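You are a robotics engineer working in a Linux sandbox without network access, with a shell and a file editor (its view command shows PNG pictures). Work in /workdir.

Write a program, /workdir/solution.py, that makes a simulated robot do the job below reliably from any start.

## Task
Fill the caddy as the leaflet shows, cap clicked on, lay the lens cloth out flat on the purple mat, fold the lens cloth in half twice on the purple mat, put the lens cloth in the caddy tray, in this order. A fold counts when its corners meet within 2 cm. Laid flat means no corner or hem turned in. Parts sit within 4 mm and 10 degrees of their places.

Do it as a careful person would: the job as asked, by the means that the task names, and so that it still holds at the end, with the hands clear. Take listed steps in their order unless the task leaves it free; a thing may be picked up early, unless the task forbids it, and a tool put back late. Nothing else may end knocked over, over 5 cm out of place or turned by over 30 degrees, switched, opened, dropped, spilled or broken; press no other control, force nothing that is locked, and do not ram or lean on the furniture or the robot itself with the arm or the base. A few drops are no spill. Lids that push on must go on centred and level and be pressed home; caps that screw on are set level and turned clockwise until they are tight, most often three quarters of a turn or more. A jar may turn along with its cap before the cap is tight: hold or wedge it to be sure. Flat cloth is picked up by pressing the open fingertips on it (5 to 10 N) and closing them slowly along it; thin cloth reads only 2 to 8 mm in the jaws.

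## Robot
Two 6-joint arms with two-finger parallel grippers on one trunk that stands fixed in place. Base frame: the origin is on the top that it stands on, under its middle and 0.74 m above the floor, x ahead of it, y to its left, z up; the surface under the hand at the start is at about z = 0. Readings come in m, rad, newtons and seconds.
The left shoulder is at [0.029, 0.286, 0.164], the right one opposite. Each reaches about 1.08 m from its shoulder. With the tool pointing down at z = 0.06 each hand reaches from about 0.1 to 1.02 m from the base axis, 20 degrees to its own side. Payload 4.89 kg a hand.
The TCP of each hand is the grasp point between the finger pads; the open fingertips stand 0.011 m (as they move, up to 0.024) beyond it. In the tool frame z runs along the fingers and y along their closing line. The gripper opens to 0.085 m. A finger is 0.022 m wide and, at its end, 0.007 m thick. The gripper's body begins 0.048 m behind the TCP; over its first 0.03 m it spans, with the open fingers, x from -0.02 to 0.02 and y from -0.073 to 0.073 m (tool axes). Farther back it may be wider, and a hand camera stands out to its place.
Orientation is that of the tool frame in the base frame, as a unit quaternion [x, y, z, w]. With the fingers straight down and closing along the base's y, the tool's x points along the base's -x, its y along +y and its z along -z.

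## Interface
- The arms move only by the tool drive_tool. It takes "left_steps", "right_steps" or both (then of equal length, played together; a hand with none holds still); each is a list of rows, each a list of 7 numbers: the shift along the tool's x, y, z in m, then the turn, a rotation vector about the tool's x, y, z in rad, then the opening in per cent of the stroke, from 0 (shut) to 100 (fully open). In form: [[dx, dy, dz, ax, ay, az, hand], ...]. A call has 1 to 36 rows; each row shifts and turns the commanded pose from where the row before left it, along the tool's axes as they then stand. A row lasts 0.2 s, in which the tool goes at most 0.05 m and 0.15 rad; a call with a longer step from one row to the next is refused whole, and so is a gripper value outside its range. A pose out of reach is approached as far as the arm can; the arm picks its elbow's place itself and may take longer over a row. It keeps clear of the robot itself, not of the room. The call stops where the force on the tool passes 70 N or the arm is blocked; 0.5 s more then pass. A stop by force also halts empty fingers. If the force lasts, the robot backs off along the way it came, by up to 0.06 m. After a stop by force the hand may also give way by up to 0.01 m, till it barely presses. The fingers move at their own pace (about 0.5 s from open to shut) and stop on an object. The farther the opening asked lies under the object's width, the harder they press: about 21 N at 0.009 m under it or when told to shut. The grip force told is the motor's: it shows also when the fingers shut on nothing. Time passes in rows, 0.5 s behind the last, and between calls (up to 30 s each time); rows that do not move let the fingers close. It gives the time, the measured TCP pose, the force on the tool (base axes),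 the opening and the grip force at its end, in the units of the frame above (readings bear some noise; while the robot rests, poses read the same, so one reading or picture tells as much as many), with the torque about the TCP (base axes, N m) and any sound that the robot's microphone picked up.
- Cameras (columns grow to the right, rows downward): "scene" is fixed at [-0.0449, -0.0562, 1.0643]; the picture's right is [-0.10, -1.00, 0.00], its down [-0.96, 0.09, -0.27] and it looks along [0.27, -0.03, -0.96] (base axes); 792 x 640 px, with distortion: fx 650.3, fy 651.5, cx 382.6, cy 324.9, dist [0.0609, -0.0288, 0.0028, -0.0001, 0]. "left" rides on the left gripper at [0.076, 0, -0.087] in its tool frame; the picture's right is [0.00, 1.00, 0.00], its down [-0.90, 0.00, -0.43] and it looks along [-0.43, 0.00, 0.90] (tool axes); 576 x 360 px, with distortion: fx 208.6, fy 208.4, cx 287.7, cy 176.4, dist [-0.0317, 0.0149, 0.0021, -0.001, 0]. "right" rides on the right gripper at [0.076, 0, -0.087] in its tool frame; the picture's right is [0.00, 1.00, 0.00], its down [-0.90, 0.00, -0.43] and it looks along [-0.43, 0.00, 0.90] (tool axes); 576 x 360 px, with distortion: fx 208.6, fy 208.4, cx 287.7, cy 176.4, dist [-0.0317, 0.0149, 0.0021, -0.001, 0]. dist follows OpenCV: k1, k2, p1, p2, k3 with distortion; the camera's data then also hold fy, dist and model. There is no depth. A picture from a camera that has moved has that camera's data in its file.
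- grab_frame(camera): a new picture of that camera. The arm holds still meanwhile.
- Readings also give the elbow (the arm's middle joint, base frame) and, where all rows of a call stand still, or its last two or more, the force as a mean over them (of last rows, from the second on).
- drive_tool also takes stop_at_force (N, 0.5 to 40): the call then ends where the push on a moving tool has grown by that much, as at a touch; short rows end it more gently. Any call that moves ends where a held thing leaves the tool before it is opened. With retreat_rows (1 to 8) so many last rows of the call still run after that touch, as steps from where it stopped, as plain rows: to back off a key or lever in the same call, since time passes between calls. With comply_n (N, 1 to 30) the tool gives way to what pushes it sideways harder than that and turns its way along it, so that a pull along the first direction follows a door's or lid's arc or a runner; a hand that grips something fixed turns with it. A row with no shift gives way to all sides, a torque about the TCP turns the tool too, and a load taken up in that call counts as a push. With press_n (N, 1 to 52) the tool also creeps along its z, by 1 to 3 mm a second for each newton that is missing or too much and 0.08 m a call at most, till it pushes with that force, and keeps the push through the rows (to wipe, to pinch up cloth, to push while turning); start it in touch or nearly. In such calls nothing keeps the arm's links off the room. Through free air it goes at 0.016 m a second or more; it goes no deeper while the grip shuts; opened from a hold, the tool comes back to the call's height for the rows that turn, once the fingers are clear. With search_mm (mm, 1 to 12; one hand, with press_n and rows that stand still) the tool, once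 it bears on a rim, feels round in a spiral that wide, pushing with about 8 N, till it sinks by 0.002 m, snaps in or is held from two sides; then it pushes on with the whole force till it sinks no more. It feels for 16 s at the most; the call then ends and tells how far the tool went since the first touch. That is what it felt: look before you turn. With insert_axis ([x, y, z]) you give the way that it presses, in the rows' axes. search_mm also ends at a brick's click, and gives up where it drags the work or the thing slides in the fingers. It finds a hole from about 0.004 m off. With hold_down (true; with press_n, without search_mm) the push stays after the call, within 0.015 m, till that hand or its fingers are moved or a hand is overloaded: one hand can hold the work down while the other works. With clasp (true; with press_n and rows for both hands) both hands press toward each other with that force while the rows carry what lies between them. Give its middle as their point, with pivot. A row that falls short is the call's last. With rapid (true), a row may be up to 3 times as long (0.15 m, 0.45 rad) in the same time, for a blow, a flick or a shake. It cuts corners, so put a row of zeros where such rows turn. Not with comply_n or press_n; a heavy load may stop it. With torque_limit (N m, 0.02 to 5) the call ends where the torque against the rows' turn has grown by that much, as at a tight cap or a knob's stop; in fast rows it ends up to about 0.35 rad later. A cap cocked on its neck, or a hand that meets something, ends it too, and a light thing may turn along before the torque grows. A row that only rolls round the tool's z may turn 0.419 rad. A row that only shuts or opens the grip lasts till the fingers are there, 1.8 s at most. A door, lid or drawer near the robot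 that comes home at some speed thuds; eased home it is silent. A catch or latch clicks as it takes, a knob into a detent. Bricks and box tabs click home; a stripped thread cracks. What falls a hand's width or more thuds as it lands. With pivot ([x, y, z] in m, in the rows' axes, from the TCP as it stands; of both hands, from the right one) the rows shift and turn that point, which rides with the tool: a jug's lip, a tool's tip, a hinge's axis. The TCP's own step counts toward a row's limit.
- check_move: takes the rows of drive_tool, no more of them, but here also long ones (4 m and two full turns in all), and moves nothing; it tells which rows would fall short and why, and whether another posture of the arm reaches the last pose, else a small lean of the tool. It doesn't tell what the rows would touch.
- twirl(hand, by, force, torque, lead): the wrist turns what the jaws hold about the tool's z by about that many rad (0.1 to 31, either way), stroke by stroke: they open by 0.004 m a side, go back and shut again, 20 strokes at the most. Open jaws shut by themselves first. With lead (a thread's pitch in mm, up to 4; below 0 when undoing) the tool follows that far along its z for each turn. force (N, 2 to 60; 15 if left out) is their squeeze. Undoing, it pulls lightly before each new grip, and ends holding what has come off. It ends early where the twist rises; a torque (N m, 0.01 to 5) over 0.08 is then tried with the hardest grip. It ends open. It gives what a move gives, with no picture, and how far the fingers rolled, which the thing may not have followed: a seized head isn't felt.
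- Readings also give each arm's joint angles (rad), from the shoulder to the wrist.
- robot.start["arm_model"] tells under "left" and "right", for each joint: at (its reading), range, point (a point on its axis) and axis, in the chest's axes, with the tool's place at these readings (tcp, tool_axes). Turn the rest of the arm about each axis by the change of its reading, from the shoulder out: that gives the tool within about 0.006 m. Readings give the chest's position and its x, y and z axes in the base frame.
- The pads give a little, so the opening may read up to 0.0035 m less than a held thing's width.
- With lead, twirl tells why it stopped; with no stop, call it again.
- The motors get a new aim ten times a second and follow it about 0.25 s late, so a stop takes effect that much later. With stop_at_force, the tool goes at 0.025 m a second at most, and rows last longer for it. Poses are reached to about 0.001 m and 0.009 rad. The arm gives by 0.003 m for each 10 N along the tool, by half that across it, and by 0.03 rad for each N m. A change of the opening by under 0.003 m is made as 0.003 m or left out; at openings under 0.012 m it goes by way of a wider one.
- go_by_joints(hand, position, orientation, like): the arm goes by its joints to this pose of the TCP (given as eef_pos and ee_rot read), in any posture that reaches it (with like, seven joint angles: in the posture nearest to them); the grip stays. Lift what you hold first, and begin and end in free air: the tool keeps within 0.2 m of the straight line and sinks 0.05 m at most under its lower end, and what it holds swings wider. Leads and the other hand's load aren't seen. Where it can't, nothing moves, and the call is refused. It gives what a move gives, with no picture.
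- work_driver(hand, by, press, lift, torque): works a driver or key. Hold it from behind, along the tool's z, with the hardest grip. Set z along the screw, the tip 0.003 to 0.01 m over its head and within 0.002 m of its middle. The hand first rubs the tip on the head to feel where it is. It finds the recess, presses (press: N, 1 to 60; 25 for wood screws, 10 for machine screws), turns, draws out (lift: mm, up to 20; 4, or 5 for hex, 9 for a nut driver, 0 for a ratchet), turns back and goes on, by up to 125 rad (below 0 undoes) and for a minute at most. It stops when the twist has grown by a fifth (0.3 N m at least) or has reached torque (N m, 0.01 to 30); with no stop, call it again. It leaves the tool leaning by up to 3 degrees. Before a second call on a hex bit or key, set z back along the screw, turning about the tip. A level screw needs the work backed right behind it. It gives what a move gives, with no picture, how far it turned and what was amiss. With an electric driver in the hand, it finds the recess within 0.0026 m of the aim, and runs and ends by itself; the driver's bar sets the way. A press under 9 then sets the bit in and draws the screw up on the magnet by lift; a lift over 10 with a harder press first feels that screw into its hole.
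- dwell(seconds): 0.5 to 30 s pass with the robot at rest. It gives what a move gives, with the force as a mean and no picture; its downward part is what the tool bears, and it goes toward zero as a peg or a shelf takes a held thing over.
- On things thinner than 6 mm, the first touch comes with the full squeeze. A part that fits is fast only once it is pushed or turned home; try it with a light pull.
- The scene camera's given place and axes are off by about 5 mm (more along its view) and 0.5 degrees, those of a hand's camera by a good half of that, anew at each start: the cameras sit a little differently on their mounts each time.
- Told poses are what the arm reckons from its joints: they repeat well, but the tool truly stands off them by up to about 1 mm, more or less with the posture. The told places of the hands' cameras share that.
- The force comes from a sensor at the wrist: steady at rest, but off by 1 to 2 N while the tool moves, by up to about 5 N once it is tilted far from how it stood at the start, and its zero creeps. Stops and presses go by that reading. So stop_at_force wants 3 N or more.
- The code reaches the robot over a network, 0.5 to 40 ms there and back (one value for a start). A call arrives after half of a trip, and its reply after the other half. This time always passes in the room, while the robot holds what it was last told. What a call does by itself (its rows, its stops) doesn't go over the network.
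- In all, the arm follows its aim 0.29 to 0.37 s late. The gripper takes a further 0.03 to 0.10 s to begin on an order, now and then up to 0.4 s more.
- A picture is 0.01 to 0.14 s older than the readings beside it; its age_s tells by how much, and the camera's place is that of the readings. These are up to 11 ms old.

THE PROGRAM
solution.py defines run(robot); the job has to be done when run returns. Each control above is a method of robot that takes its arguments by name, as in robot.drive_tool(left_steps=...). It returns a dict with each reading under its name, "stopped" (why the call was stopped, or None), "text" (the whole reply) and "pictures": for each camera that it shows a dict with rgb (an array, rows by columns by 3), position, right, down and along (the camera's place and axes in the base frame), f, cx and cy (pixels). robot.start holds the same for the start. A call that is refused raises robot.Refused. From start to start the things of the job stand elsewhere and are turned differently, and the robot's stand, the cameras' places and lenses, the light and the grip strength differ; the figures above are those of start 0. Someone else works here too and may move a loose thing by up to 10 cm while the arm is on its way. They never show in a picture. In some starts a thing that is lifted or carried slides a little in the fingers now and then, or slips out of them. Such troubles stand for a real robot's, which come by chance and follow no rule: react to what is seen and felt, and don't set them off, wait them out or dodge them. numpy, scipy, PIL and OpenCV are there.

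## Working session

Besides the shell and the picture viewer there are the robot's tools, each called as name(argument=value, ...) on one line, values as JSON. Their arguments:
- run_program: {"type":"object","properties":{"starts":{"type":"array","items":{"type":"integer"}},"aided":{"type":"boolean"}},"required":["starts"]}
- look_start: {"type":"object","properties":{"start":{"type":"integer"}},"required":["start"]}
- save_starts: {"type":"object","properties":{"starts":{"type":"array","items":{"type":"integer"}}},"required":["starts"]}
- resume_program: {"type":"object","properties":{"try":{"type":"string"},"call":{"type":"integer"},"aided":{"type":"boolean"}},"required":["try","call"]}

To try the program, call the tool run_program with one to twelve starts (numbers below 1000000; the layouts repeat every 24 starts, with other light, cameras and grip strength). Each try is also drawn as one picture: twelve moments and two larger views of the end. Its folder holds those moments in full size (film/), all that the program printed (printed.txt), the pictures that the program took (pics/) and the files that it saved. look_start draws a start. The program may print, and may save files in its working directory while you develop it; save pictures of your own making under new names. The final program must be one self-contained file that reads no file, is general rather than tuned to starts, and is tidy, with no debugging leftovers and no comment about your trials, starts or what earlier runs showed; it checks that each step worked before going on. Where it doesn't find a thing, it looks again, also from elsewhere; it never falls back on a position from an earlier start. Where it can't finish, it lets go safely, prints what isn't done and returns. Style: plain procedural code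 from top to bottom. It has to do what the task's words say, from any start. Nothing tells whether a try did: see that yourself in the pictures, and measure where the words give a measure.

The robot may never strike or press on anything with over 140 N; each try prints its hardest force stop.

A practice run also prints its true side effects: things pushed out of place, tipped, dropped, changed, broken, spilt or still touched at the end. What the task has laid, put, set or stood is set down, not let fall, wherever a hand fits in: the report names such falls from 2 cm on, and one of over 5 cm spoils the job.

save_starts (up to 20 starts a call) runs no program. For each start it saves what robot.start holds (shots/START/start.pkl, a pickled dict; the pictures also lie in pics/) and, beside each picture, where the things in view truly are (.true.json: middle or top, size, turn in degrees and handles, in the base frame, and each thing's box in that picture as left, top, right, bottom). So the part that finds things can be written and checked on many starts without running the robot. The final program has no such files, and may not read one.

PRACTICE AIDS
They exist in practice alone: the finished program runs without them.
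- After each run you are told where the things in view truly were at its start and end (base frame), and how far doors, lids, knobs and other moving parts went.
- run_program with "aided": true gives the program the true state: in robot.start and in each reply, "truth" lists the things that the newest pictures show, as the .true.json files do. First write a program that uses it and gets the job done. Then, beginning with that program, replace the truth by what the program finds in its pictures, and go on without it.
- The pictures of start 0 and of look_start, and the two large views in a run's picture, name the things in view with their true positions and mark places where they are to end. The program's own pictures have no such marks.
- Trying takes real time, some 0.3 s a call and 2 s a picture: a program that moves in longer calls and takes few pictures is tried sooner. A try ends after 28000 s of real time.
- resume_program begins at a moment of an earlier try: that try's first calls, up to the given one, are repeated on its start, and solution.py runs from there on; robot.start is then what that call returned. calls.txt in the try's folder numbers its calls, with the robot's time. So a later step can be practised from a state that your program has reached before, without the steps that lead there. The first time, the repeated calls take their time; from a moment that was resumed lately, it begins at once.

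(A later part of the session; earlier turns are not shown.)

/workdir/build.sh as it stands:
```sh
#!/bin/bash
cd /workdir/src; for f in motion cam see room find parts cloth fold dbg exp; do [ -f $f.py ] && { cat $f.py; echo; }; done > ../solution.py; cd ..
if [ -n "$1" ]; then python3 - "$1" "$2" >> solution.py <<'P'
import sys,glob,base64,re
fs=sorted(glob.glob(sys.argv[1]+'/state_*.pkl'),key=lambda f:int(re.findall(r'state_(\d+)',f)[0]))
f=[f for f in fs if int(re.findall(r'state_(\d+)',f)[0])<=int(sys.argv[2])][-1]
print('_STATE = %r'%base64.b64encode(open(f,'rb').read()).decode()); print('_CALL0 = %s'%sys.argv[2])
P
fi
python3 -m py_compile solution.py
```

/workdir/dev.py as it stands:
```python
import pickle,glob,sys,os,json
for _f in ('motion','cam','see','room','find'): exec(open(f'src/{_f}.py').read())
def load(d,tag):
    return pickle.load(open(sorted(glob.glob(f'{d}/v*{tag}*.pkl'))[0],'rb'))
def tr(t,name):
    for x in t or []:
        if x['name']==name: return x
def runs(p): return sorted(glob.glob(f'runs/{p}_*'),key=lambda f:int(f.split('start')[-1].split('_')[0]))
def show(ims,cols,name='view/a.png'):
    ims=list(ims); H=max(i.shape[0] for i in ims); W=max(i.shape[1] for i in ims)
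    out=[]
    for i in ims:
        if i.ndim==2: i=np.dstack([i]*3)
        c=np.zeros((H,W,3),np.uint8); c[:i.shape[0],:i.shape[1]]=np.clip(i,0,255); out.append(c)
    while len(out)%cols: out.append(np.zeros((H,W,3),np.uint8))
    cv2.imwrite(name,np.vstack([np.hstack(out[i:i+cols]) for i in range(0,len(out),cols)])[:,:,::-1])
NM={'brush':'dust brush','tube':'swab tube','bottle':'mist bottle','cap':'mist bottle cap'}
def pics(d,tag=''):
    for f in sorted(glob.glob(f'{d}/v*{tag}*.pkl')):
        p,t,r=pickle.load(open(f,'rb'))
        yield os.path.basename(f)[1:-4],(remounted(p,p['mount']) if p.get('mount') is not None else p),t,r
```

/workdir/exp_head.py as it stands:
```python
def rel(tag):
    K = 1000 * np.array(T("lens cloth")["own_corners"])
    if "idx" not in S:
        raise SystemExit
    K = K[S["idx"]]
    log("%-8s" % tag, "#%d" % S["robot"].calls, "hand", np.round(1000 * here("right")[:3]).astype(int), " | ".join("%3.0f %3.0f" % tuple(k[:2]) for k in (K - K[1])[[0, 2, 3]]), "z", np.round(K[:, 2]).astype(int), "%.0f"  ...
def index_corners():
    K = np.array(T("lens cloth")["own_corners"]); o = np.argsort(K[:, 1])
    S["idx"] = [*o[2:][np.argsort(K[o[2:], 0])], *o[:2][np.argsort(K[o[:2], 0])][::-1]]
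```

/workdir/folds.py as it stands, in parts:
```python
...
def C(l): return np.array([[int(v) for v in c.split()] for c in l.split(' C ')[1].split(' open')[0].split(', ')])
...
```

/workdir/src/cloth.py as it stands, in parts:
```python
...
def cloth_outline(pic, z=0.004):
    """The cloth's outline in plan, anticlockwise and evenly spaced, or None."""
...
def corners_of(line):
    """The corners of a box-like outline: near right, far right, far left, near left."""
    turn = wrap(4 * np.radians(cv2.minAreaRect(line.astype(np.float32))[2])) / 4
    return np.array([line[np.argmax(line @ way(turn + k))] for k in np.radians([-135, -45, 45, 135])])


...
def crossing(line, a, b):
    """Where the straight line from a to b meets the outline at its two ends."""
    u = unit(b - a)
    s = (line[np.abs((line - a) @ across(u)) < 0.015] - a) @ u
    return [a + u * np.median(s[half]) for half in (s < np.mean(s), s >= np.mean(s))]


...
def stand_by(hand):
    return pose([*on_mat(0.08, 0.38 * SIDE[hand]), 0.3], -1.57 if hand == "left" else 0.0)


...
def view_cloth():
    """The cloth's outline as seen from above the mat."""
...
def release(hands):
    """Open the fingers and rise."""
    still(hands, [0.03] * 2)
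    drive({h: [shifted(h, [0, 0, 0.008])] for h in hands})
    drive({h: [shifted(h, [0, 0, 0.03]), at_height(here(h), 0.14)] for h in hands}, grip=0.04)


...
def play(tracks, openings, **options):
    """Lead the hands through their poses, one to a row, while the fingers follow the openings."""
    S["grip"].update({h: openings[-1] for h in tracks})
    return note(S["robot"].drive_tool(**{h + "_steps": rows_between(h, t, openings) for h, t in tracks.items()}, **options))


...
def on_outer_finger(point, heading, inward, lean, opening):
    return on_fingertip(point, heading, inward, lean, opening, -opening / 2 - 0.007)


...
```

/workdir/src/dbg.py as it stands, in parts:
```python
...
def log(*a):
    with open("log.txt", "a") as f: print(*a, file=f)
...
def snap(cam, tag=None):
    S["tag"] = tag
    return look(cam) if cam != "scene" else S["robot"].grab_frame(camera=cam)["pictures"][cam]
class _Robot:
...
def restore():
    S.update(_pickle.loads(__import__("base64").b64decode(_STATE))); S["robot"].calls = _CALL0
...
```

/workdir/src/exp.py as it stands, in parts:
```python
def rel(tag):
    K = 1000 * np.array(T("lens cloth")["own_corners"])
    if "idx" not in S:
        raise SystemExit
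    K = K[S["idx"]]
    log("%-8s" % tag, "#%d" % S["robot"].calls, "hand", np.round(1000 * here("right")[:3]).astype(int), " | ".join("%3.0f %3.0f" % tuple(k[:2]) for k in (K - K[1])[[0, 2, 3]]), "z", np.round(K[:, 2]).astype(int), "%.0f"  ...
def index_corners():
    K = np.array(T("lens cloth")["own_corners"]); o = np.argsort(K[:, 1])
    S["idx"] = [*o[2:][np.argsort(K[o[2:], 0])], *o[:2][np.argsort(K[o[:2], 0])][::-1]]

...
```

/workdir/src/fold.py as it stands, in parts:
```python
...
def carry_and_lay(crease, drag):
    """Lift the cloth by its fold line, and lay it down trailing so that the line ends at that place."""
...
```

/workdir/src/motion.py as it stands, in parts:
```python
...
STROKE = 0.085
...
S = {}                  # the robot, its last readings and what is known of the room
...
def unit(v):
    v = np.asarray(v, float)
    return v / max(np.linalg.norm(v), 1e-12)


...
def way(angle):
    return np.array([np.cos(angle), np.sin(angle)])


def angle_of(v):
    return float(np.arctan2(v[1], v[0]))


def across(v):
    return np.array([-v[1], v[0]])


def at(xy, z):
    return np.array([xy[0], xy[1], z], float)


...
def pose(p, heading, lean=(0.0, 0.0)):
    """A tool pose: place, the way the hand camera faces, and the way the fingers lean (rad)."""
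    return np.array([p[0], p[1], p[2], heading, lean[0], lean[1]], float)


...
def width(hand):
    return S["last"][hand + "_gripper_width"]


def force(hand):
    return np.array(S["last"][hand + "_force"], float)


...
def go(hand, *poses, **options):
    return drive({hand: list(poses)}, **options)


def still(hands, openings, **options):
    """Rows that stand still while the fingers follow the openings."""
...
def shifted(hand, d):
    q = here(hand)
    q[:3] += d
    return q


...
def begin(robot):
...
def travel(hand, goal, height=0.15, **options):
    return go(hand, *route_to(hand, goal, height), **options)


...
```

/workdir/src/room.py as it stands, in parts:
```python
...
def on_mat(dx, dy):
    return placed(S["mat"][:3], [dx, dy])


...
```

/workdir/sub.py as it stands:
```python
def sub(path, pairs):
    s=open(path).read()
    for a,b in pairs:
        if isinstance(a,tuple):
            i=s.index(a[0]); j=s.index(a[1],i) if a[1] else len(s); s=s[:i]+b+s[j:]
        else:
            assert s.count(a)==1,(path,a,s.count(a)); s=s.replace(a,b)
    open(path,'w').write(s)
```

```bash
cd /workdir; grep -v -E "^(\[|   area)" runs/045_start76/log.txt | cut -c1-170; cat > /tmp/g5.py <<'E'
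exec(open('dev.py').read())
ims=[cv2.resize(p['rgb'][60:300,138:438],None,fx=3,fy=3,interpolation=cv2.INTER_CUBIC)[::-1,::-1] for n,p,t,r in pics(sys.argv[1],'_t')]
show(ims,2)
E
python3 /tmp/g5.py runs/045_start76
```

```text
hang A   #185 hand [250 140 170] -11   5 |   2 -29 |  -4 -43 z [25 20 20 34] 49 top 161
  via    #186 hand [250 140 153] -11   6 |   3 -24 |  -4 -43 z [ 7  3  5 18] 49 top 144
  via    #187 hand [250  49 125]  -9   0 |  -1  -3 |  -8 -40 z [8 4 3 3] 41 top 116
  via    #188 hand [249 -40  45]  -8  -2 |   1  -3 |  -2 -21 z [11  4  3  3] 21 top 37
  via    #189 hand [250 -60  37]  -8  -2 |   3  -3 |  -1 -18 z [12  4  3  3] 18 top 36
  via    #190 hand [ 250 -100   37]  -8  -2 |   5  -3 |   1 -18 z [12  4  3  3] 18 top 35
hang B   #192 hand [249 160 165] -10   4 |   4 -10 |  -7 -30 z [26 22 21 31] 34 top 161
  via    #193 hand [249 160 152] -11   6 |   4  -3 |  -9 -28 z [ 7  2  3 13] 34 top 144
  via    #194 hand [251  62 123] -11  -1 |   0  -2 | -10 -28 z [8 4 3 3] 30 top 115
  via    #195 hand [250 -35  39]  -9  -5 |   3  -2 |  -5 -16 z [11  4  3  3] 17 top 33
  via    #196 hand [249 -35  40]  -9  -5 |   1  -2 |  -8 -15 z [11  4  3  3] 17 top 32
  via    #197 hand [250 -35  40]  -8  -3 |   2  -2 |  -9 -12 z [12  4  3  3] 15 top 32
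released #201 hand [251 -36 140]  -8  -3 |   2  -2 |  -9 -12 z [12  4  3  3] 15 top 28
before   #203 hand [318 -40 360]  -8  -3 |   2  -2 |  -9 -12 z [12  4  3  3] 15 top 28
grip     #209 hand [298 -30  49]  -6  -9 |   2  -2 |  -9 -12 z [12  4  3  3] 15 top 40
pulled   #210 hand [290 -78  34]  -2 -23 |   2  -2 |  -8 -13 z [11  4  3  3] 23 top 39
released #213 hand [291 -79 140]   1 -22 |   2  -2 |  -9 -13 z [11  4  3  3] 22 top 30
```

View /workdir/view/a.png

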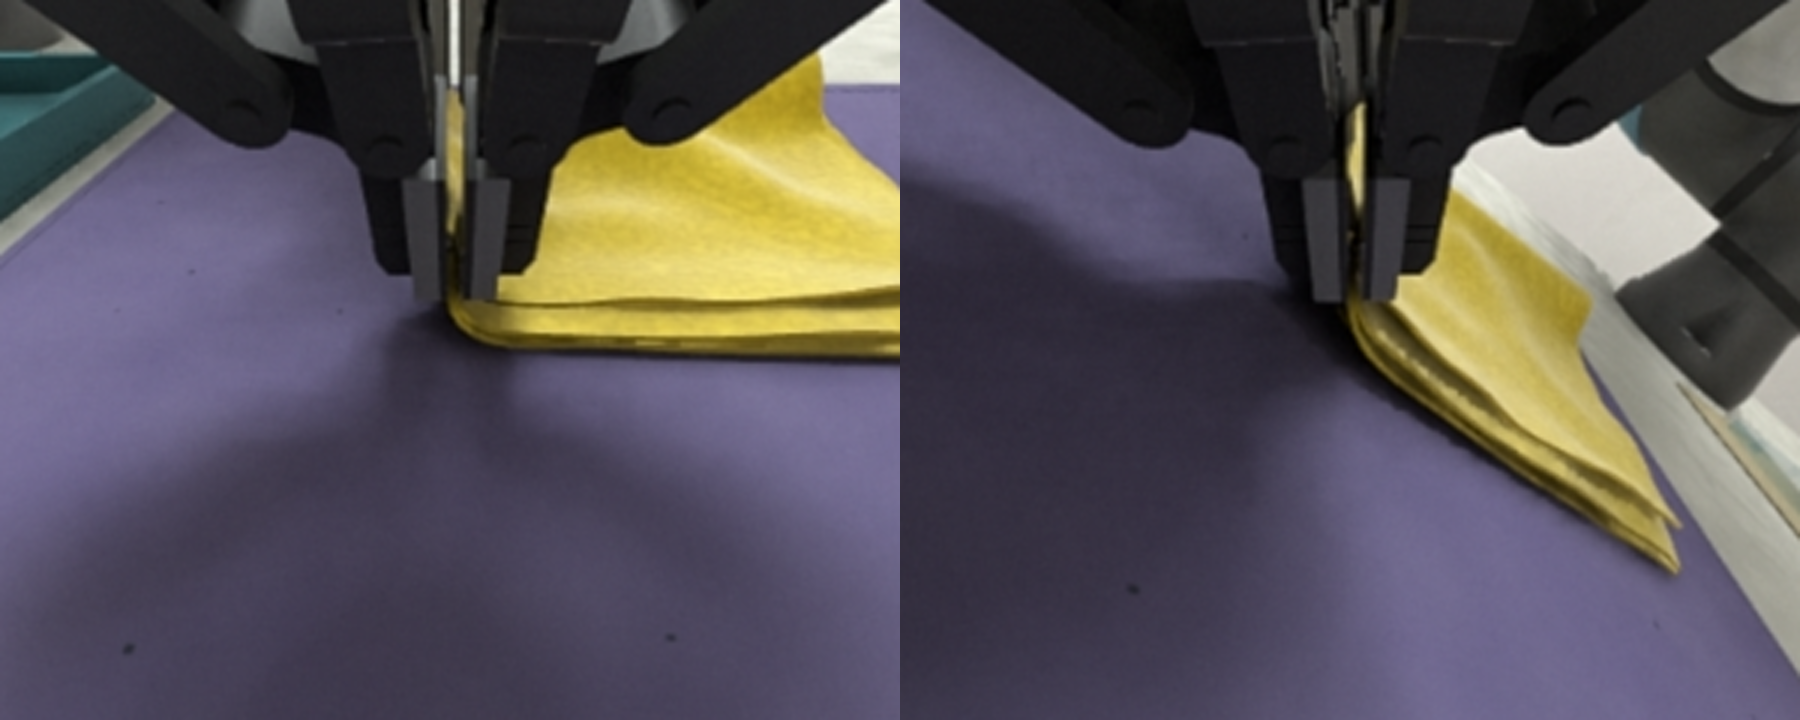

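```bash
cd /workdir && python3 - <<'E'
head=open('exp_head.py').read()
open('src/exp.py','w').write(head+'''
def profile(edge):
    q = pose([*(edge + [0.03, 0.01]), 0.085], np.pi, 0.9 * way(np.pi))
    go("right", pose([*on_mat(-0.05, -0.3), 0.3], 0.0))
    travel("left", q, 0.2, grip=STROKE); snap("left", "t")
    travel("left", stand_by("left"), 0.2)
def run(robot):
    begin(_Robot(robot)); restore()
    S["cloth_log"] = True
    S["idx"] = [2, 3, 0, 1]
    for z in (0.034, 0.034):
        view_cloth(); rel("before")
        line = cloth_outline(S["above"], 0.007)
        c = corners_of(line)
        edge, far = crossing(line, (c[0] + c[1]) / 2, (c[2] + c[3]) / 2)
        inward = unit(far - edge)
        heading = angle_of(-across(inward))
        profile(edge)
        travel("right", pose([*(edge + 0.006 * inward), z], heading), 0.12, grip=0.036); snap("right", "t")
        still(["right"], [0.0, 0.0]); snap("right", "t")
        go("right", shifted("right", [0, 0, 0.02]), hold=1); rel("grip w%.1f" % (1000 * width("right")))
        go("right", pose([*(edge - 0.02 * inward), 0.06], heading), pose([*(edge - 0.03 * inward), 0.06], heading), pose([*(edge - 0.035 * inward), 0.034], heading), step=0.012); rel("pulled")
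        release(["right"]); rel("released")
''')
E
./build.sh runs/041_start76 191
```

```text
(no output)
```

resume_program(try="runs/041_start76", call=191, aided=true)

```text
start 76: the program ran to its end; ended at 375 s after 30 calls; force stops 0; side effects: none; picture: runs/046_start76/film.png
truly, at the start (base frame, m): dust brush middle [0.309, 0.276, 0.007], turned -20.0 degrees; swab tube middle [0.421, 0.169, 0.036], turned 30.0 degrees; mist bottle middle [0.323, 0.207, 0.05], turned 117.0 degrees; mist bottle cap middle [0.106, 0.075, 0.013], turned 49.0 degrees; lens cloth middle [0.071, 0.216, 0.016], its own corners [[0.171, 0.173, 0.001], [0.157, 0.248, 0.02], [0.004, 0.217, 0.001], [0.045, 0.117, 0.001]], 27% lying open; purple mat top [0.33, -0.04, 0.002], turned -90.0 degrees; caddy tray top [0.272, -0.332, 0.004], turned -90.0 degrees; leaflet middle [0.586, -0.383, 0.133], turned -92.0 degrees; cleaning caddy middle [0.3, -0.332, 0.01], turned -90.0 degrees; thumb nut middle [0.435, 0.44, 0.009], turned -90.0 degrees; top pad middle [0.37, 0.415, 0.006], turned -90.0 degrees; thumb nut middle [0.435, 0.492, 0.009], turned -90.0 degrees
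truly, at the end (base frame, m): dust brush middle [0.394, -0.336, 0.023], turned -90.0 degrees; swab tube middle [0.395, -0.406, 0.04], turned -15.0 degrees; mist bottle middle [0.395, -0.257, 0.054], turned 57.0 degrees; mist bottle cap middle [0.395, -0.257, 0.094], turned -27.0 degrees; lens cloth middle [0.303, -0.121, 0.01], its own corners [[0.361, -0.05, 0.004], [0.364, -0.063, 0.003], [0.372, -0.066, 0.007], [0.367, -0.048, 0.004]], 27% lying open; purple mat top [0.33, -0.04, 0.002], turned -90.0 degrees; caddy tray top [0.272, -0.332, 0.004], turned -90.0 degrees; cleaning caddy middle [0.3, -0.332, 0.01], turned -90.0 degrees; leaflet middle [0.586, -0.383, 0.133], turned -92.0 degrees; leaflet middle [0.587, 0.63, 0.133], turned -90.0 degrees; press base middle [0.25, 0.63, 0.035], turned -90.0 degrees
```

```bash
cd /workdir; grep -v -E "^(\[|   area)" runs/046_start76/log.txt | cut -c1-170; cat > /tmp/g5.py <<'E'
exec(open('dev.py').read())
ims=[cv2.resize(p['rgb'][20:260,138:438],None,fx=2,fy=2,interpolation=cv2.INTER_CUBIC)[::-1,::-1] for n,p,t,r in pics(sys.argv[1],'_t')]
show(ims,3)
E
python3 /tmp/g5.py runs/046_start76
```

```text
before   #193 hand [319 -40 360]  -5   0 | -10  -3 |  -9 -19 z [6 3 3 3] 21 top 30
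grip w2.1 #202 hand [ 302 -104   53]   0 -10 |  -9  -3 |  -8 -18 z [5 3 3 3] 20 top 37
pulled   #203 hand [ 300 -145   34]   4 -17 |  -6  -3 |  -3 -17 z [9 5 5 3] 17 top 25
released #206 hand [ 300 -145  139]   5 -17 |  -5  -3 |  -3 -17 z [7 4 4 3] 18 top 25
before   #208 hand [318 -39 360]   5 -17 |  -5  -3 |  -3 -17 z [7 4 4 3] 18 top 25
grip w2.1 #217 hand [ 296 -148   54]   5 -18 |  -6  -3 |  -4 -16 z [8 4 4 3] 19 top 35
pulled   #218 hand [ 295 -188   34]   6 -19 |  -5  -2 |  -2 -16 z [8 5 4 3] 20 top 27
released #221 hand [ 295 -188  140]   5 -18 |  -6  -2 |  -3 -15 z [7 4 4 3] 19 top 25
```

View /workdir/view/a.png

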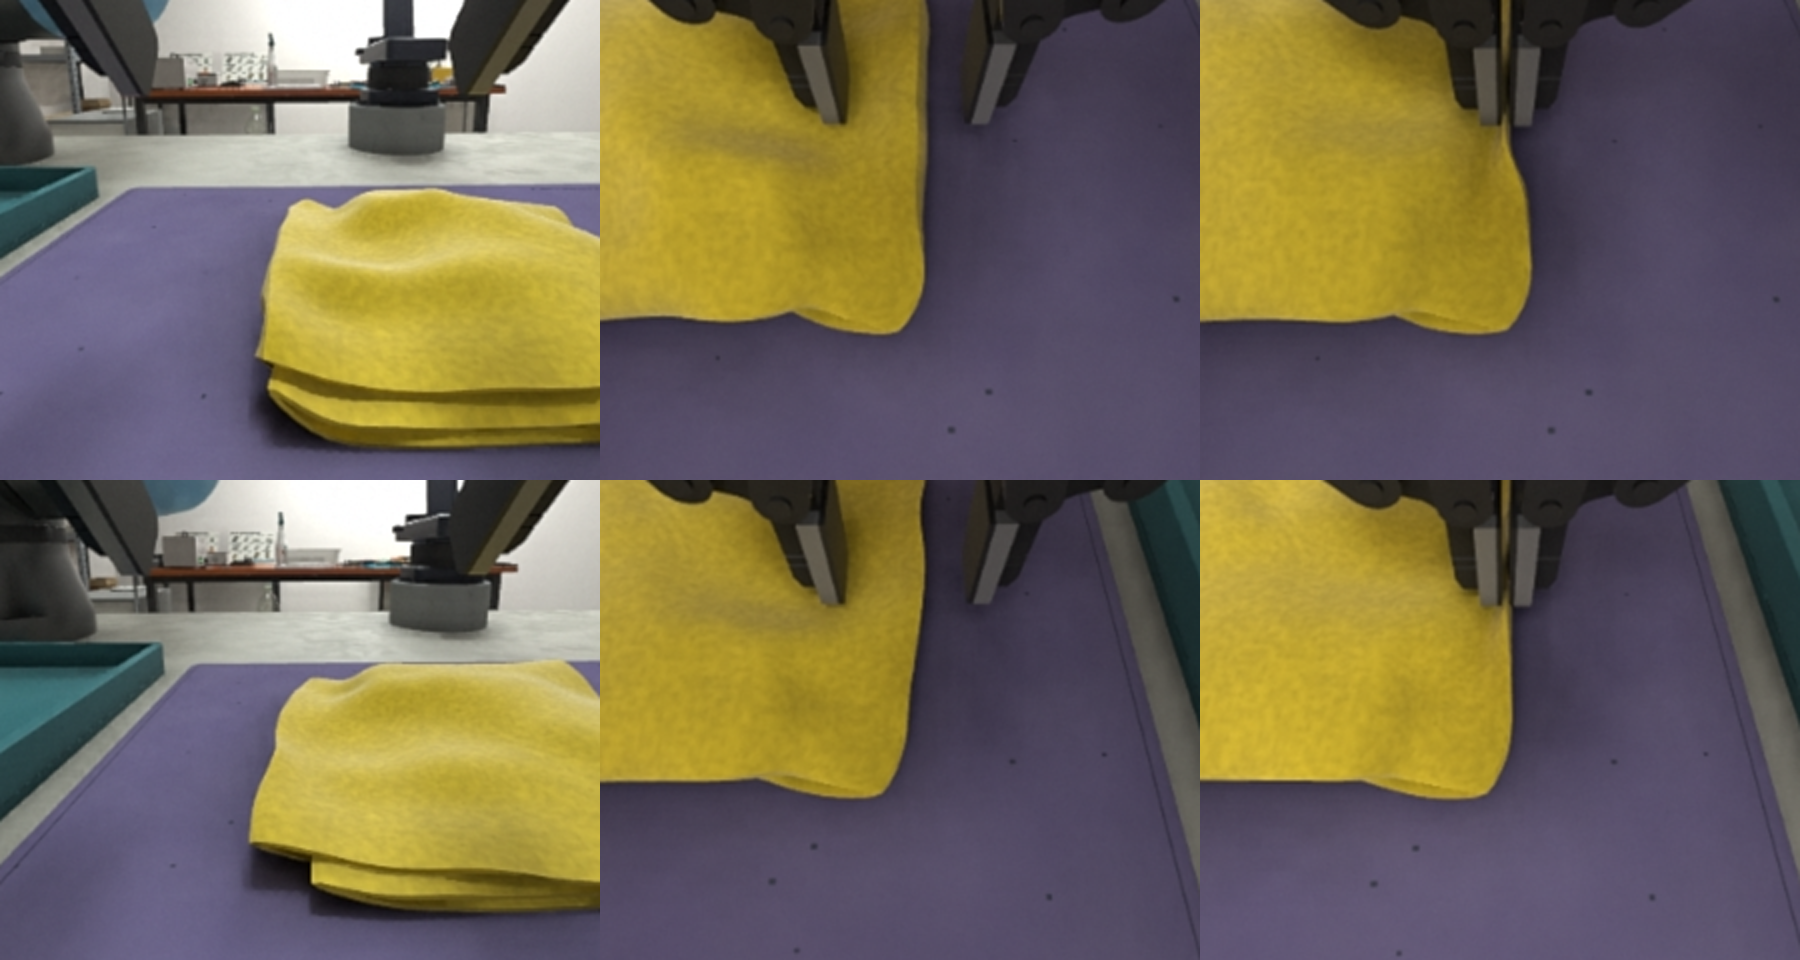

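```bash
cd /workdir && cat > /tmp/h1.py <<'E'
import sys,glob,re,numpy as np
sys.path.insert(0,'.')
from folds import C,sp
rows=[]
for p in sys.argv[1].split(','):
  for d in sorted(glob.glob(f'runs/{p}_*'),key=lambda f:int(f.split('start')[-1].split('_')[0])):
    one=None; cur=None
    for l in open(d+'/log.txt'):
        if l.startswith('strips'): strips=l.split(']')[0][8:]
        if l.startswith('[strip]') and ' C ' in l: one=C(l); npinch=0
        if l.startswith('[pinch]') and one is not None: npinch+=1
        if l.startswith('[held]'): held=C(l); w=re.findall(r'w(\d+\.\d)',l); lx=int(l.split(' l ')[1].split()[0]); top=l.split('top ')[1].strip()
        if l.startswith('[hang]'): hang=C(l); htop=l.split('top ')[1].strip()
        if l.startswith('[quarter]') and one is not None:
            o=np.argsort(one[:,1]); idx=[*o[2:][np.argsort(one[o[2:],0])],*o[:2][np.argsort(one[o[:2],0])][::-1]]
            K=C(l)[idx]; O=one[idx]; H=held[idx]
            gather=lambda a,b:(O[a,1]-O[b,1])-(H[a,1]-H[b,1])
            cur=[d[5:8],d.split('start')[-1],'strip',strips,'n',npinch,'w',*w,'top',top,htop,'gather U %d L %d'%(gather(0,3),gather(1,2)),'len U %d L %d'%(O[0,1]-O[3,1],O[1,1]-O[2,1]),'def mat %d'%(K[1,1]+K[2,1]-K[0,1]-K[3,1])]; rows.append(cur); one=None
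        if l.startswith('[gripped]'): gw=re.findall(r'w(\d+\.\d)',l)[0]
        if l.startswith('[tray]') and cur: K=C(l)[idx]; cur+=['tray %d'%(K[1,1]+K[2,1]-K[0,1]-K[3,1]),'gw',gw]
for r in rows: print(*r)
E
python3 /tmp/h1.py 037,038,039
```

```text
037 51 strip 7.5 6.5 n 1 w 3.2 2.1 top 42 162 gather U 36 L 30 len U 274 L 275 def mat 10 tray 22 gw 2.1
037 52 strip 7.  8.5 n 1 w 2.9 2.2 top 41 162 gather U 33 L 32 len U 268 L 268 def mat -1 tray -10 gw 2.9
037 52 strip 8.5 8.  n 1 w 2.9 2.2 top 39 162 gather U 33 L 32 len U 273 L 274 def mat 7 tray 17 gw 2.9
037 54 strip 7.  7.5 n 1 w 3.6 2.5 top 40 163 gather U 32 L 28 len U 264 L 275 def mat 19
037 55 strip 7.5 7.5 n 1 w 2.7 1.9 top 42 163 gather U 34 L 31 len U 269 L 278 def mat 8 tray 27 gw 2.3
037 58 strip 7.  7.5 n 1 w 2.9 1.9 top 40 161 gather U 33 L 31 len U 273 L 275 def mat 9 tray 20 gw 2.9
037 59 strip 7. 7. n 1 w 2.7 1.9 top 40 162 gather U 33 L 30 len U 272 L 277 def mat 13 tray 16 gw 2.7
037 60 strip 8.  7.5 n 1 w 2.4 1.9 top 40 161 gather U 33 L 31 len U 268 L 272 def mat 8 tray 17 gw 2.9
038 53 strip 8. 6. n 1 w 3.2 2.3 top 39 162 gather U 34 L 33 len U 265 L 275 def mat 10 tray 21 gw 2.3
038 54 strip 7.5 9.  n 1 w 3.2 2.5 top 41 162 gather U 32 L 31 len U 270 L 275 def mat 15 tray 16 gw 3.2
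038 62 strip  8.5 10.  n 1 w 2.0 2.0 top 36 158 gather U 31 L 33 len U 245 L 275 def mat 33
038 63 strip 7. 7. n 1 w 3.2 2.2 top 42 163 gather U 33 L 29 len U 269 L 271 def mat 10 tray 20 gw 2.5
038 65 strip  6.5 10.5 n 1 w 3.5 1.9 top 39 163 gather U 34 L 32 len U 271 L 278 def mat 10
038 65 strip 8. 7. n 1 w 2.7 1.9 top 38 159 gather U 31 L 33 len U 262 L 273 def mat 9
038 66 strip 7.5 8.  n 1 w 4.0 2.0 top 41 162 gather U 33 L 32 len U 272 L 276 def mat 10 tray 6 gw 3.2
038 67 strip 6. 8. n 1 w 2.9 1.9 top 42 162 gather U 35 L 33 len U 264 L 276 def mat 24
039 56 strip 8.  7.5 n 1 w 3.6 2.0 top 42 162 gather U 32 L 32 len U 262 L 275 def mat -4 tray 9 gw 2.5
039 57 strip 7.  7.5 n 1 w 2.8 2.0 top 42 163 gather U 31 L 30 len U 267 L 274 def mat 3 tray 9 gw 2.8
039 61 strip 7. 7. n 1 w 2.5 2.5 top 42 164 gather U 33 L 31 len U 273 L 275 def mat 17 tray 27 gw 3.1
039 68 strip 8. 7. n 1 w 2.8 2.1 top 41 164 gather U 38 L 29 len U 272 L 276 def mat 23 tray 27 gw 2.8
039 69 strip 9.  7.5 n 1 w 2.5 1.4 top 33 157 gather U 29 L 29 len U 261 L 274 def mat 14
039 69 strip 9.  5.5 n 1 w 1.4 2.2 top 37 156 gather U 24 L 33 len U 259 L 268 def mat 21
039 69 strip 6.  8.5 n 1 w 4.0 2.2 top 39 162 gather U 28 L 31 len U 265 L 271 def mat -6
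039 70 strip 7. 8. n 1 w 2.7 1.9 top 40 162 gather U 31 L 27 len U 269 L 271 def mat 10
039 70 strip 7.5 7.5 n 1 w 1.5 1.9 top 40 161 gather U 29 L 31 len U 273 L 276 def mat 40 tray 28 gw 3.0
039 71 strip 8.  8.5 n 1 w 1.9 1.9 top 39 159 gather U 28 L 29 len U 266 L 276 def mat -1
039 71 strip 8. 8. n 1 w 3.5 1.9 top 42 163 gather U 32 L 30 len U 271 L 277 def mat 14 tray 30 gw 2.4
039 72 strip 7.5 7.5 n 1 w 2.7 2.4 top 41 162 gather U 32 L 32 len U 270 L 276 def mat 12 tray 19 gw 2.7
039 74 strip 8.  7.5 n 2 w 2.3 2.3 top 40 159 gather U 27 L 48 len U 252 L 271 def mat -26
039 74 strip 8. 8. n 1 w 3.3 2.0 top 43 165 gather U 32 L 32 len U 269 L 276 def mat 18 tray 17 gw 2.6
039 76 strip 6.  9.5 n 1 w 2.8 2.1 top 43 161 gather U 38 L 29 len U 272 L 274 def mat 8 tray 32 gw 2.1
039 79 strip 7.5 6.5 n 1 w 3.2 2.1 top 40 161 gather U 32 L 30 len U 268 L 275 def mat 8 tray 26 gw 3.5
039 88 strip 8. 8. n 1 w 2.3 2.0 top 43 162 gather U 33 L 33 len U 267 L 272 def mat -34 tray -27 gw 3.2
```

```bash
cd /workdir && cat >> exp_head.py <<'E'
def profile(edge):
    q = pose([*(edge + [0.03, 0.01]), 0.085], np.pi, 0.9 * way(np.pi))
    go("right", pose([*on_mat(-0.05, -0.3), 0.3], 0.0))
    travel("left", q, 0.2, grip=STROKE); snap("left", "t")
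    travel("left", stand_by("left"), 0.2)
def crease_now():
    view_cloth(); rel("before")
    line = cloth_outline(S["above"], 0.007)
    c = corners_of(line)
    edge, far = crossing(line, (c[0] + c[1]) / 2, (c[2] + c[3]) / 2)
    inward = unit(far - edge)
    return edge, inward, angle_of(-across(inward))
def pull(edge, inward, heading):
    rel("grip w%.1f" % (1000 * width("right")))
    go("right", pose([*(edge - 0.02 * inward), 0.06], heading), pose([*(edge - 0.03 * inward), 0.06], heading), pose([*(edge - 0.035 * inward), 0.036], heading), step=0.012); rel("pulled")
    release(["right"]); rel("released")
E
python3 - <<'E'
head=open('exp_head.py').read()
open('src/exp.py','w').write(head+'''
def sandwich(hand, edge, inward, heading, depth, lean, opening=0.036):
    def stand(s, o, z=0.0025):
        return on_outer_finger(at(edge + s * inward, z), heading, inward, lean, o)
    travel(hand, stand(-0.02, opening, 0.006), 0.12, grip=opening)
    go(hand, stand(-0.018, opening), stand(depth, opening), step=0.006); snap(hand, "t"); log("force", force(hand))
    openings = [*np.arange(opening, 0.0119, -0.004), 0.012]
    play({hand: [stand(depth, o) for o in openings[1:]]}, openings[:-1]); snap(hand, "t"); log("force", force(hand))
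    go(hand, stand(depth, 0.006), grip=0.0, hold=1); snap(hand, "t"); log("force", force(hand))
    go(hand, shifted(hand, [0, 0, 0.02]), hold=1)
def run(robot):
    begin(_Robot(robot)); restore()
    S["cloth_log"] = True
    S["idx"] = [2, 3, 0, 1]
    edge, inward, heading = crease_now()
    sandwich("right", edge, inward, heading, 0.014, 0.6)
    pull(edge, inward, heading)
    profile(edge - 0.035 * inward)
''')
E
./build.sh runs/041_start76 191
```

```text
(no output)
```

resume_program(try="runs/041_start76", call=191, aided=true)

```text
start 76: the program ran to its end; ended at 359 s after 18 calls; force stops 0; side effects: none; picture: runs/047_start76/film.png
truly, at the start (base frame, m): dust brush middle [0.309, 0.276, 0.007], turned -20.0 degrees; swab tube middle [0.421, 0.169, 0.036], turned 30.0 degrees; mist bottle middle [0.323, 0.207, 0.05], turned 117.0 degrees; mist bottle cap middle [0.106, 0.075, 0.013], turned 49.0 degrees; lens cloth middle [0.071, 0.216, 0.016], its own corners [[0.171, 0.173, 0.001], [0.157, 0.248, 0.02], [0.004, 0.217, 0.001], [0.045, 0.117, 0.001]], 27% lying open; purple mat top [0.33, -0.04, 0.002], turned -90.0 degrees; caddy tray top [0.272, -0.332, 0.004], turned -90.0 degrees; leaflet middle [0.586, -0.383, 0.133], turned -92.0 degrees; cleaning caddy middle [0.3, -0.332, 0.01], turned -90.0 degrees; thumb nut middle [0.435, 0.44, 0.009], turned -90.0 degrees; top pad middle [0.37, 0.415, 0.006], turned -90.0 degrees; thumb nut middle [0.435, 0.492, 0.009], turned -90.0 degrees
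truly, at the end (base frame, m): dust brush middle [0.394, -0.336, 0.023], turned -90.0 degrees; swab tube middle [0.395, -0.406, 0.04], turned -15.0 degrees; mist bottle middle [0.395, -0.257, 0.054], turned 57.0 degrees; mist bottle cap middle [0.395, -0.257, 0.094], turned -27.0 degrees; lens cloth middle [0.306, -0.099, 0.009], its own corners [[0.371, -0.036, 0.005], [0.368, -0.043, 0.003], [0.376, -0.036, 0.008], [0.377, -0.034, 0.006]], 25% lying open; purple mat top [0.33, -0.04, 0.002], turned -90.0 degrees; caddy tray top [0.272, -0.332, 0.004], turned -90.0 degrees; cleaning caddy middle [0.3, -0.332, 0.01], turned -90.0 degrees; top pad middle [0.37, 0.415, 0.006], turned -90.0 degrees; thumb nut middle [0.435, 0.44, 0.009], turned -90.0 degrees; thumb nut middle [0.435, 0.492, 0.009], turned -90.0 degrees; pressure plate middle [0.245, 0.43, 0.02], turned -90.0 degrees; thumb nut middle [0.435, 0.544, 0.009], turned -90.0 degrees; new screen middle [0.37, 0.558, 0.01], turned -90.0 degrees; leaflet middle [0.586, -0.383, 0.133], turned -92.0 degrees; thumb nut middle [0.435, 0.596, 0.009], turned -90.0 degrees
```

```bash
cd /workdir; grep -v -E "^(\[|   area)" runs/047_start76/log.txt | cut -c1-170; sed -i 's/show(ims,3)/show(ims,4)/; s/fx=2,fy=2/fx=1.6,fy=1.6/' /tmp/g5.py; python3 /tmp/g5.py runs/047_start76
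```

```text
before   #193 hand [319 -40 360]  -5   0 | -10  -3 |  -9 -19 z [6 3 3 3] 21 top 30
force [0.8 0.  1.7]
force [0.9 1.6 1.5]
force [1.  4.3 7.2]
grip w3.2 #201 hand [ 300 -101   48]  -4  -2 | -11  -4 | -10 -21 z [5 3 3 3] 23 top 42
pulled   #202 hand [ 300 -145   38]  -2  -3 |  -6  -2 |  -9  -9 z [7 6 4 3] 13 top 34
released #205 hand [ 298 -146  141]  -1  -2 |  -6  -2 |  -9  -9 z [8 6 5 3] 13 top 24
```

View /workdir/view/a.png

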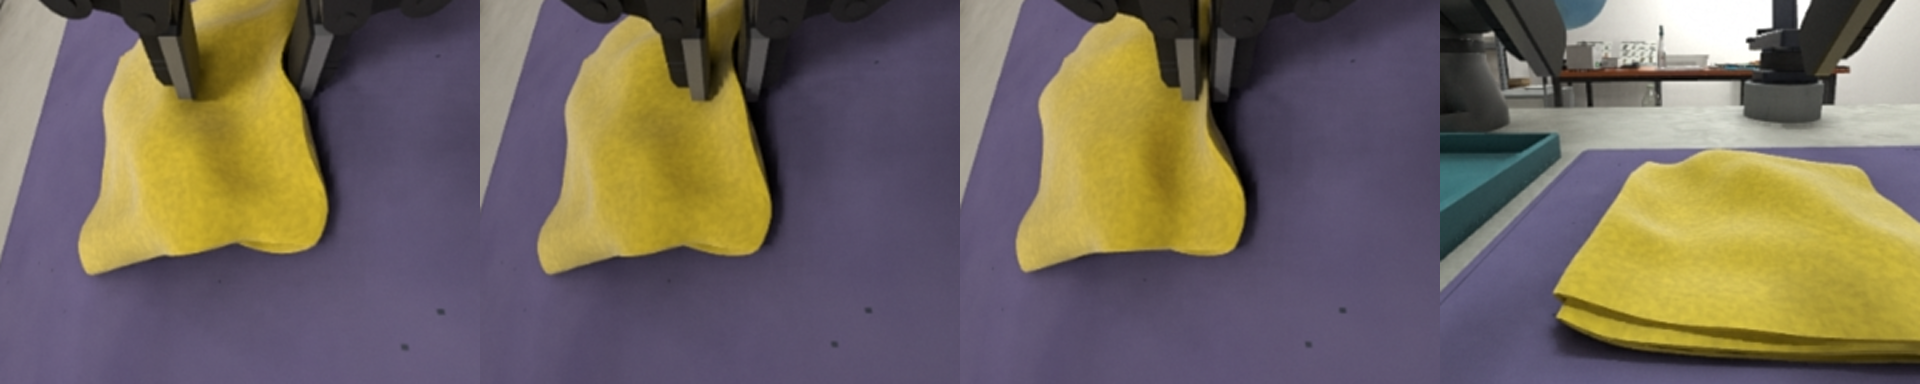

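```bash
cd /workdir; python3 - <<'E'
s=open('src/exp.py').read()
s=s[:s.index('def run(robot)')]
open('exp_head.py','w').write(s)
open('src/exp.py','w').write(s+'''
def run(robot):
    begin(_Robot(robot)); restore()
    S["cloth_log"] = True
    index_corners()
    carry_and_lay(on_mat(-0.02, 0.0), way(S["mat"][2] - np.pi / 2))
    for depth, lean in ((0.014, 0.6), (0.014, 0.6), (0.02, 0.6)):
        edge, inward, heading = crease_now()
        sandwich("right", edge, inward, heading, depth, lean)
        pull(edge, inward, heading)
''')
E
./build.sh runs/039_start88 259
```

```text
(no output)
```

resume_program(try="runs/039_start88", call=259, aided=true)

```text
start 88: the program ran to its end; ended at 558 s after 47 calls; force stops 0; side effects: none; picture: runs/048_start88/film.png
truly, at the start (base frame, m): dust brush middle [0.409, 0.291, 0.007], turned -4.0 degrees; swab tube middle [0.472, 0.243, 0.036], turned 44.0 degrees; mist bottle middle [0.335, 0.18, 0.05], turned 167.0 degrees; mist bottle cap middle [0.126, 0.192, 0.013], turned -154.0 degrees; lens cloth middle [0.043, 0.241, 0.018], its own corners [[0.129, 0.206, 0.012], [0.101, 0.288, 0.023], [-0.024, 0.231, 0.001], [0.026, 0.135, 0.001]], 24% lying open; purple mat top [0.33, -0.04, 0.002], turned -90.0 degrees; caddy tray top [0.272, -0.332, 0.004], turned -90.0 degrees; leaflet middle [0.599, -0.386, 0.133], turned -90.0 degrees; cleaning caddy middle [0.3, -0.332, 0.01], turned -90.0 degrees; thumb nut middle [0.435, 0.44, 0.009], turned -90.0 degrees; top pad middle [0.37, 0.415, 0.006], turned -90.0 degrees; thumb nut middle [0.435, 0.492, 0.009], turned -90.0 degrees
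truly, at the end (base frame, m): dust brush middle [0.395, -0.335, 0.022], turned -90.0 degrees; swab tube middle [0.395, -0.407, 0.04], turned -1.0 degrees; mist bottle middle [0.395, -0.258, 0.054], turned 107.0 degrees; mist bottle cap middle [0.395, -0.258, 0.094], turned 117.0 degrees; lens cloth middle [0.301, -0.093, 0.009], its own corners [[0.363, -0.058, 0.005], [0.371, -0.057, 0.013], [0.369, -0.021, 0.003], [0.365, -0.022, 0.003]], 26% lying open; purple mat top [0.33, -0.04, 0.002], turned -90.0 degrees; caddy tray top [0.272, -0.332, 0.004], turned -90.0 degrees; cleaning caddy middle [0.3, -0.332, 0.01], turned -90.0 degrees; top pad middle [0.37, 0.415, 0.006], turned -90.0 degrees; pressure plate middle [0.245, 0.43, 0.02], turned -90.0 degrees; leaflet middle [0.599, -0.386, 0.133], turned -90.0 degrees; leaflet middle [0.587, 0.63, 0.133], turned -90.0 degrees; press base middle [0.25, 0.63, 0.035], turned -90.0 degrees
```

```bash
cd /workdir; grep -v -E "^(\[|   area)" runs/048_start88/log.txt | cut -c1-170
```

```text
before   #266 hand [321 -40 360] -10  -3 |  -9 -39 |  -6  -1 z [12  3  5  3] 40 top 26
force [-0.9  0.9 -0.3]
force [-0.5  1.5 -0.8]
force [-0.9  5.1  5.9]
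grip w3.2 #274 hand [304 -40  48]  -3 -27 |  -8 -40 |  -5  -2 z [13  3  5  3] 41 top 50
pulled   #275 hand [302 -84  38]  -1 -35 |  -7 -37 |  -5  -1 z [14  3  5  3] 38 top 47
released #278 hand [302 -85 140]   0 -34 |  -6 -37 |  -4  -1 z [13  3  5  3] 37 top 46
before   #280 hand [320 -40 360]   0 -34 |  -6 -37 |  -4  -1 z [13  3  5  3] 37 top 46
force [-0.8  0.7 -0.8]
force [-0.7  1.  -0.5]
force [-2.   6.7  7.5]
grip w3.2 #288 hand [298 -94  48]   1 -35 |  -6 -38 |  -4  -2 z [13  3  5  3] 38 top 54
pulled   #289 hand [ 297 -139   37]   2 -36 |  -6 -37 |  -4  -1 z [13  3  5  3] 37 top 46
released #292 hand [ 297 -138  140]   2 -36 |  -6 -37 |  -4  -1 z [13  3  5  3] 37 top 46
before   #294 hand [320 -40 360]   2 -36 |  -6 -37 |  -4  -1 z [13  3  5  3] 37 top 46
force [-0.4  0.9 -0.3]
force [-0.3  1.  -0.8]
force [-0.6  1.2 -0.8]
grip w0.0 #302 hand [ 295 -172   81]   2 -36 |  -6 -37 |  -4  -1 z [13  3  5  3] 37 top 46
pulled   #303 hand [ 293 -196   36]   2 -36 |  -6 -37 |  -4  -1 z [13  3  5  3] 37 top 46
released #306 hand [ 292 -195  140]   2 -36 |  -6 -37 |  -4  -1 z [13  3  5  3] 37 top 46
```

```bash
cd /workdir; python3 /tmp/g5.py runs/048_start88; sed -n '270,275p;296,303p' runs/048_start88/calls.txt | cut -c1-200
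```

```text
270 506.8 s drive_tool
271 506.8 s grab_frame
272 507.9 s drive_tool
273 507.9 s grab_frame
274 509.0 s drive_tool
275 512.3 s drive_tool
296 548.0 s drive_tool
297 548.0 s grab_frame
298 549.0 s drive_tool
299 549.0 s grab_frame
300 549.9 s drive_tool
301 549.9 s grab_frame
302 551.0 s drive_tool
303 554.3 s drive_tool
```

View /workdir/view/a.png

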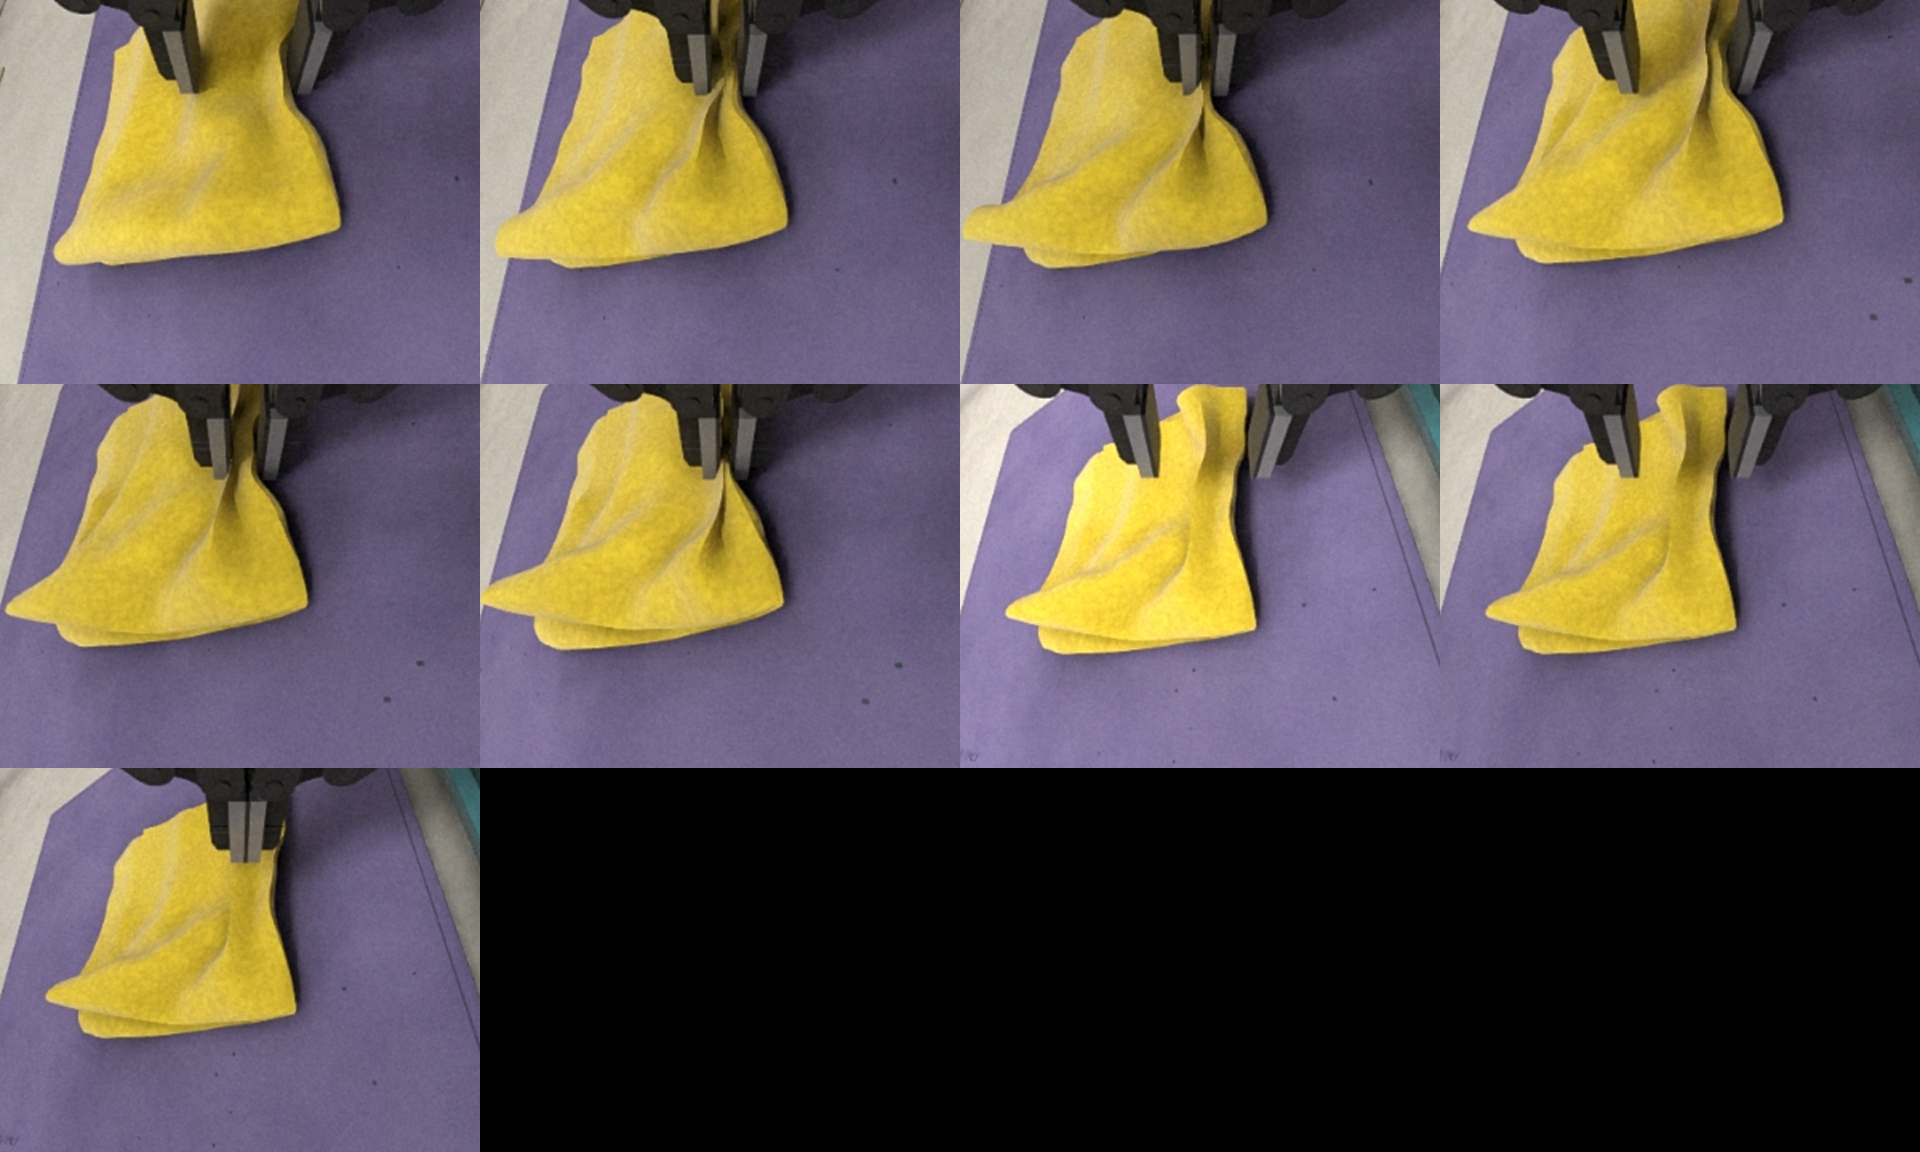

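```bash
cd /workdir; python3 - <<'E'
from sub import sub
sub('exp_head.py',[('travel(hand, stand(-0.02, opening, 0.006), 0.12, grip=opening)\n    go(hand, stand(-0.018, opening), stand(depth, opening), step=0.006)','travel(hand, stand(-0.013, opening, 0.006), 0.12, grip=opening)\n    go(hand, stand(-0.012, opening), stand(depth, opening), step=0.006)')])
s=open('exp_head.py').read()
open('src/exp.py','w').write(s+'''
def run(robot):
    begin(_Robot(robot)); restore()
    S["cloth_log"] = True
    if _CALL0 == 191:
        S["idx"] = [2, 3, 0, 1]
    else:
        index_corners()
        carry_and_lay(on_mat(-0.02, 0.0), way(S["mat"][2] - np.pi / 2))
    for depth, lean in ((0.014, 0.7), (0.014, 0.7))[:1 + (_CALL0 != 191)]:
        edge, inward, heading = crease_now()
        sandwich("right", edge, inward, heading, depth, lean, 0.02)
        pull(edge, inward, heading)
''')
E
./build.sh runs/039_start88 259
```

```text
(no output)
```

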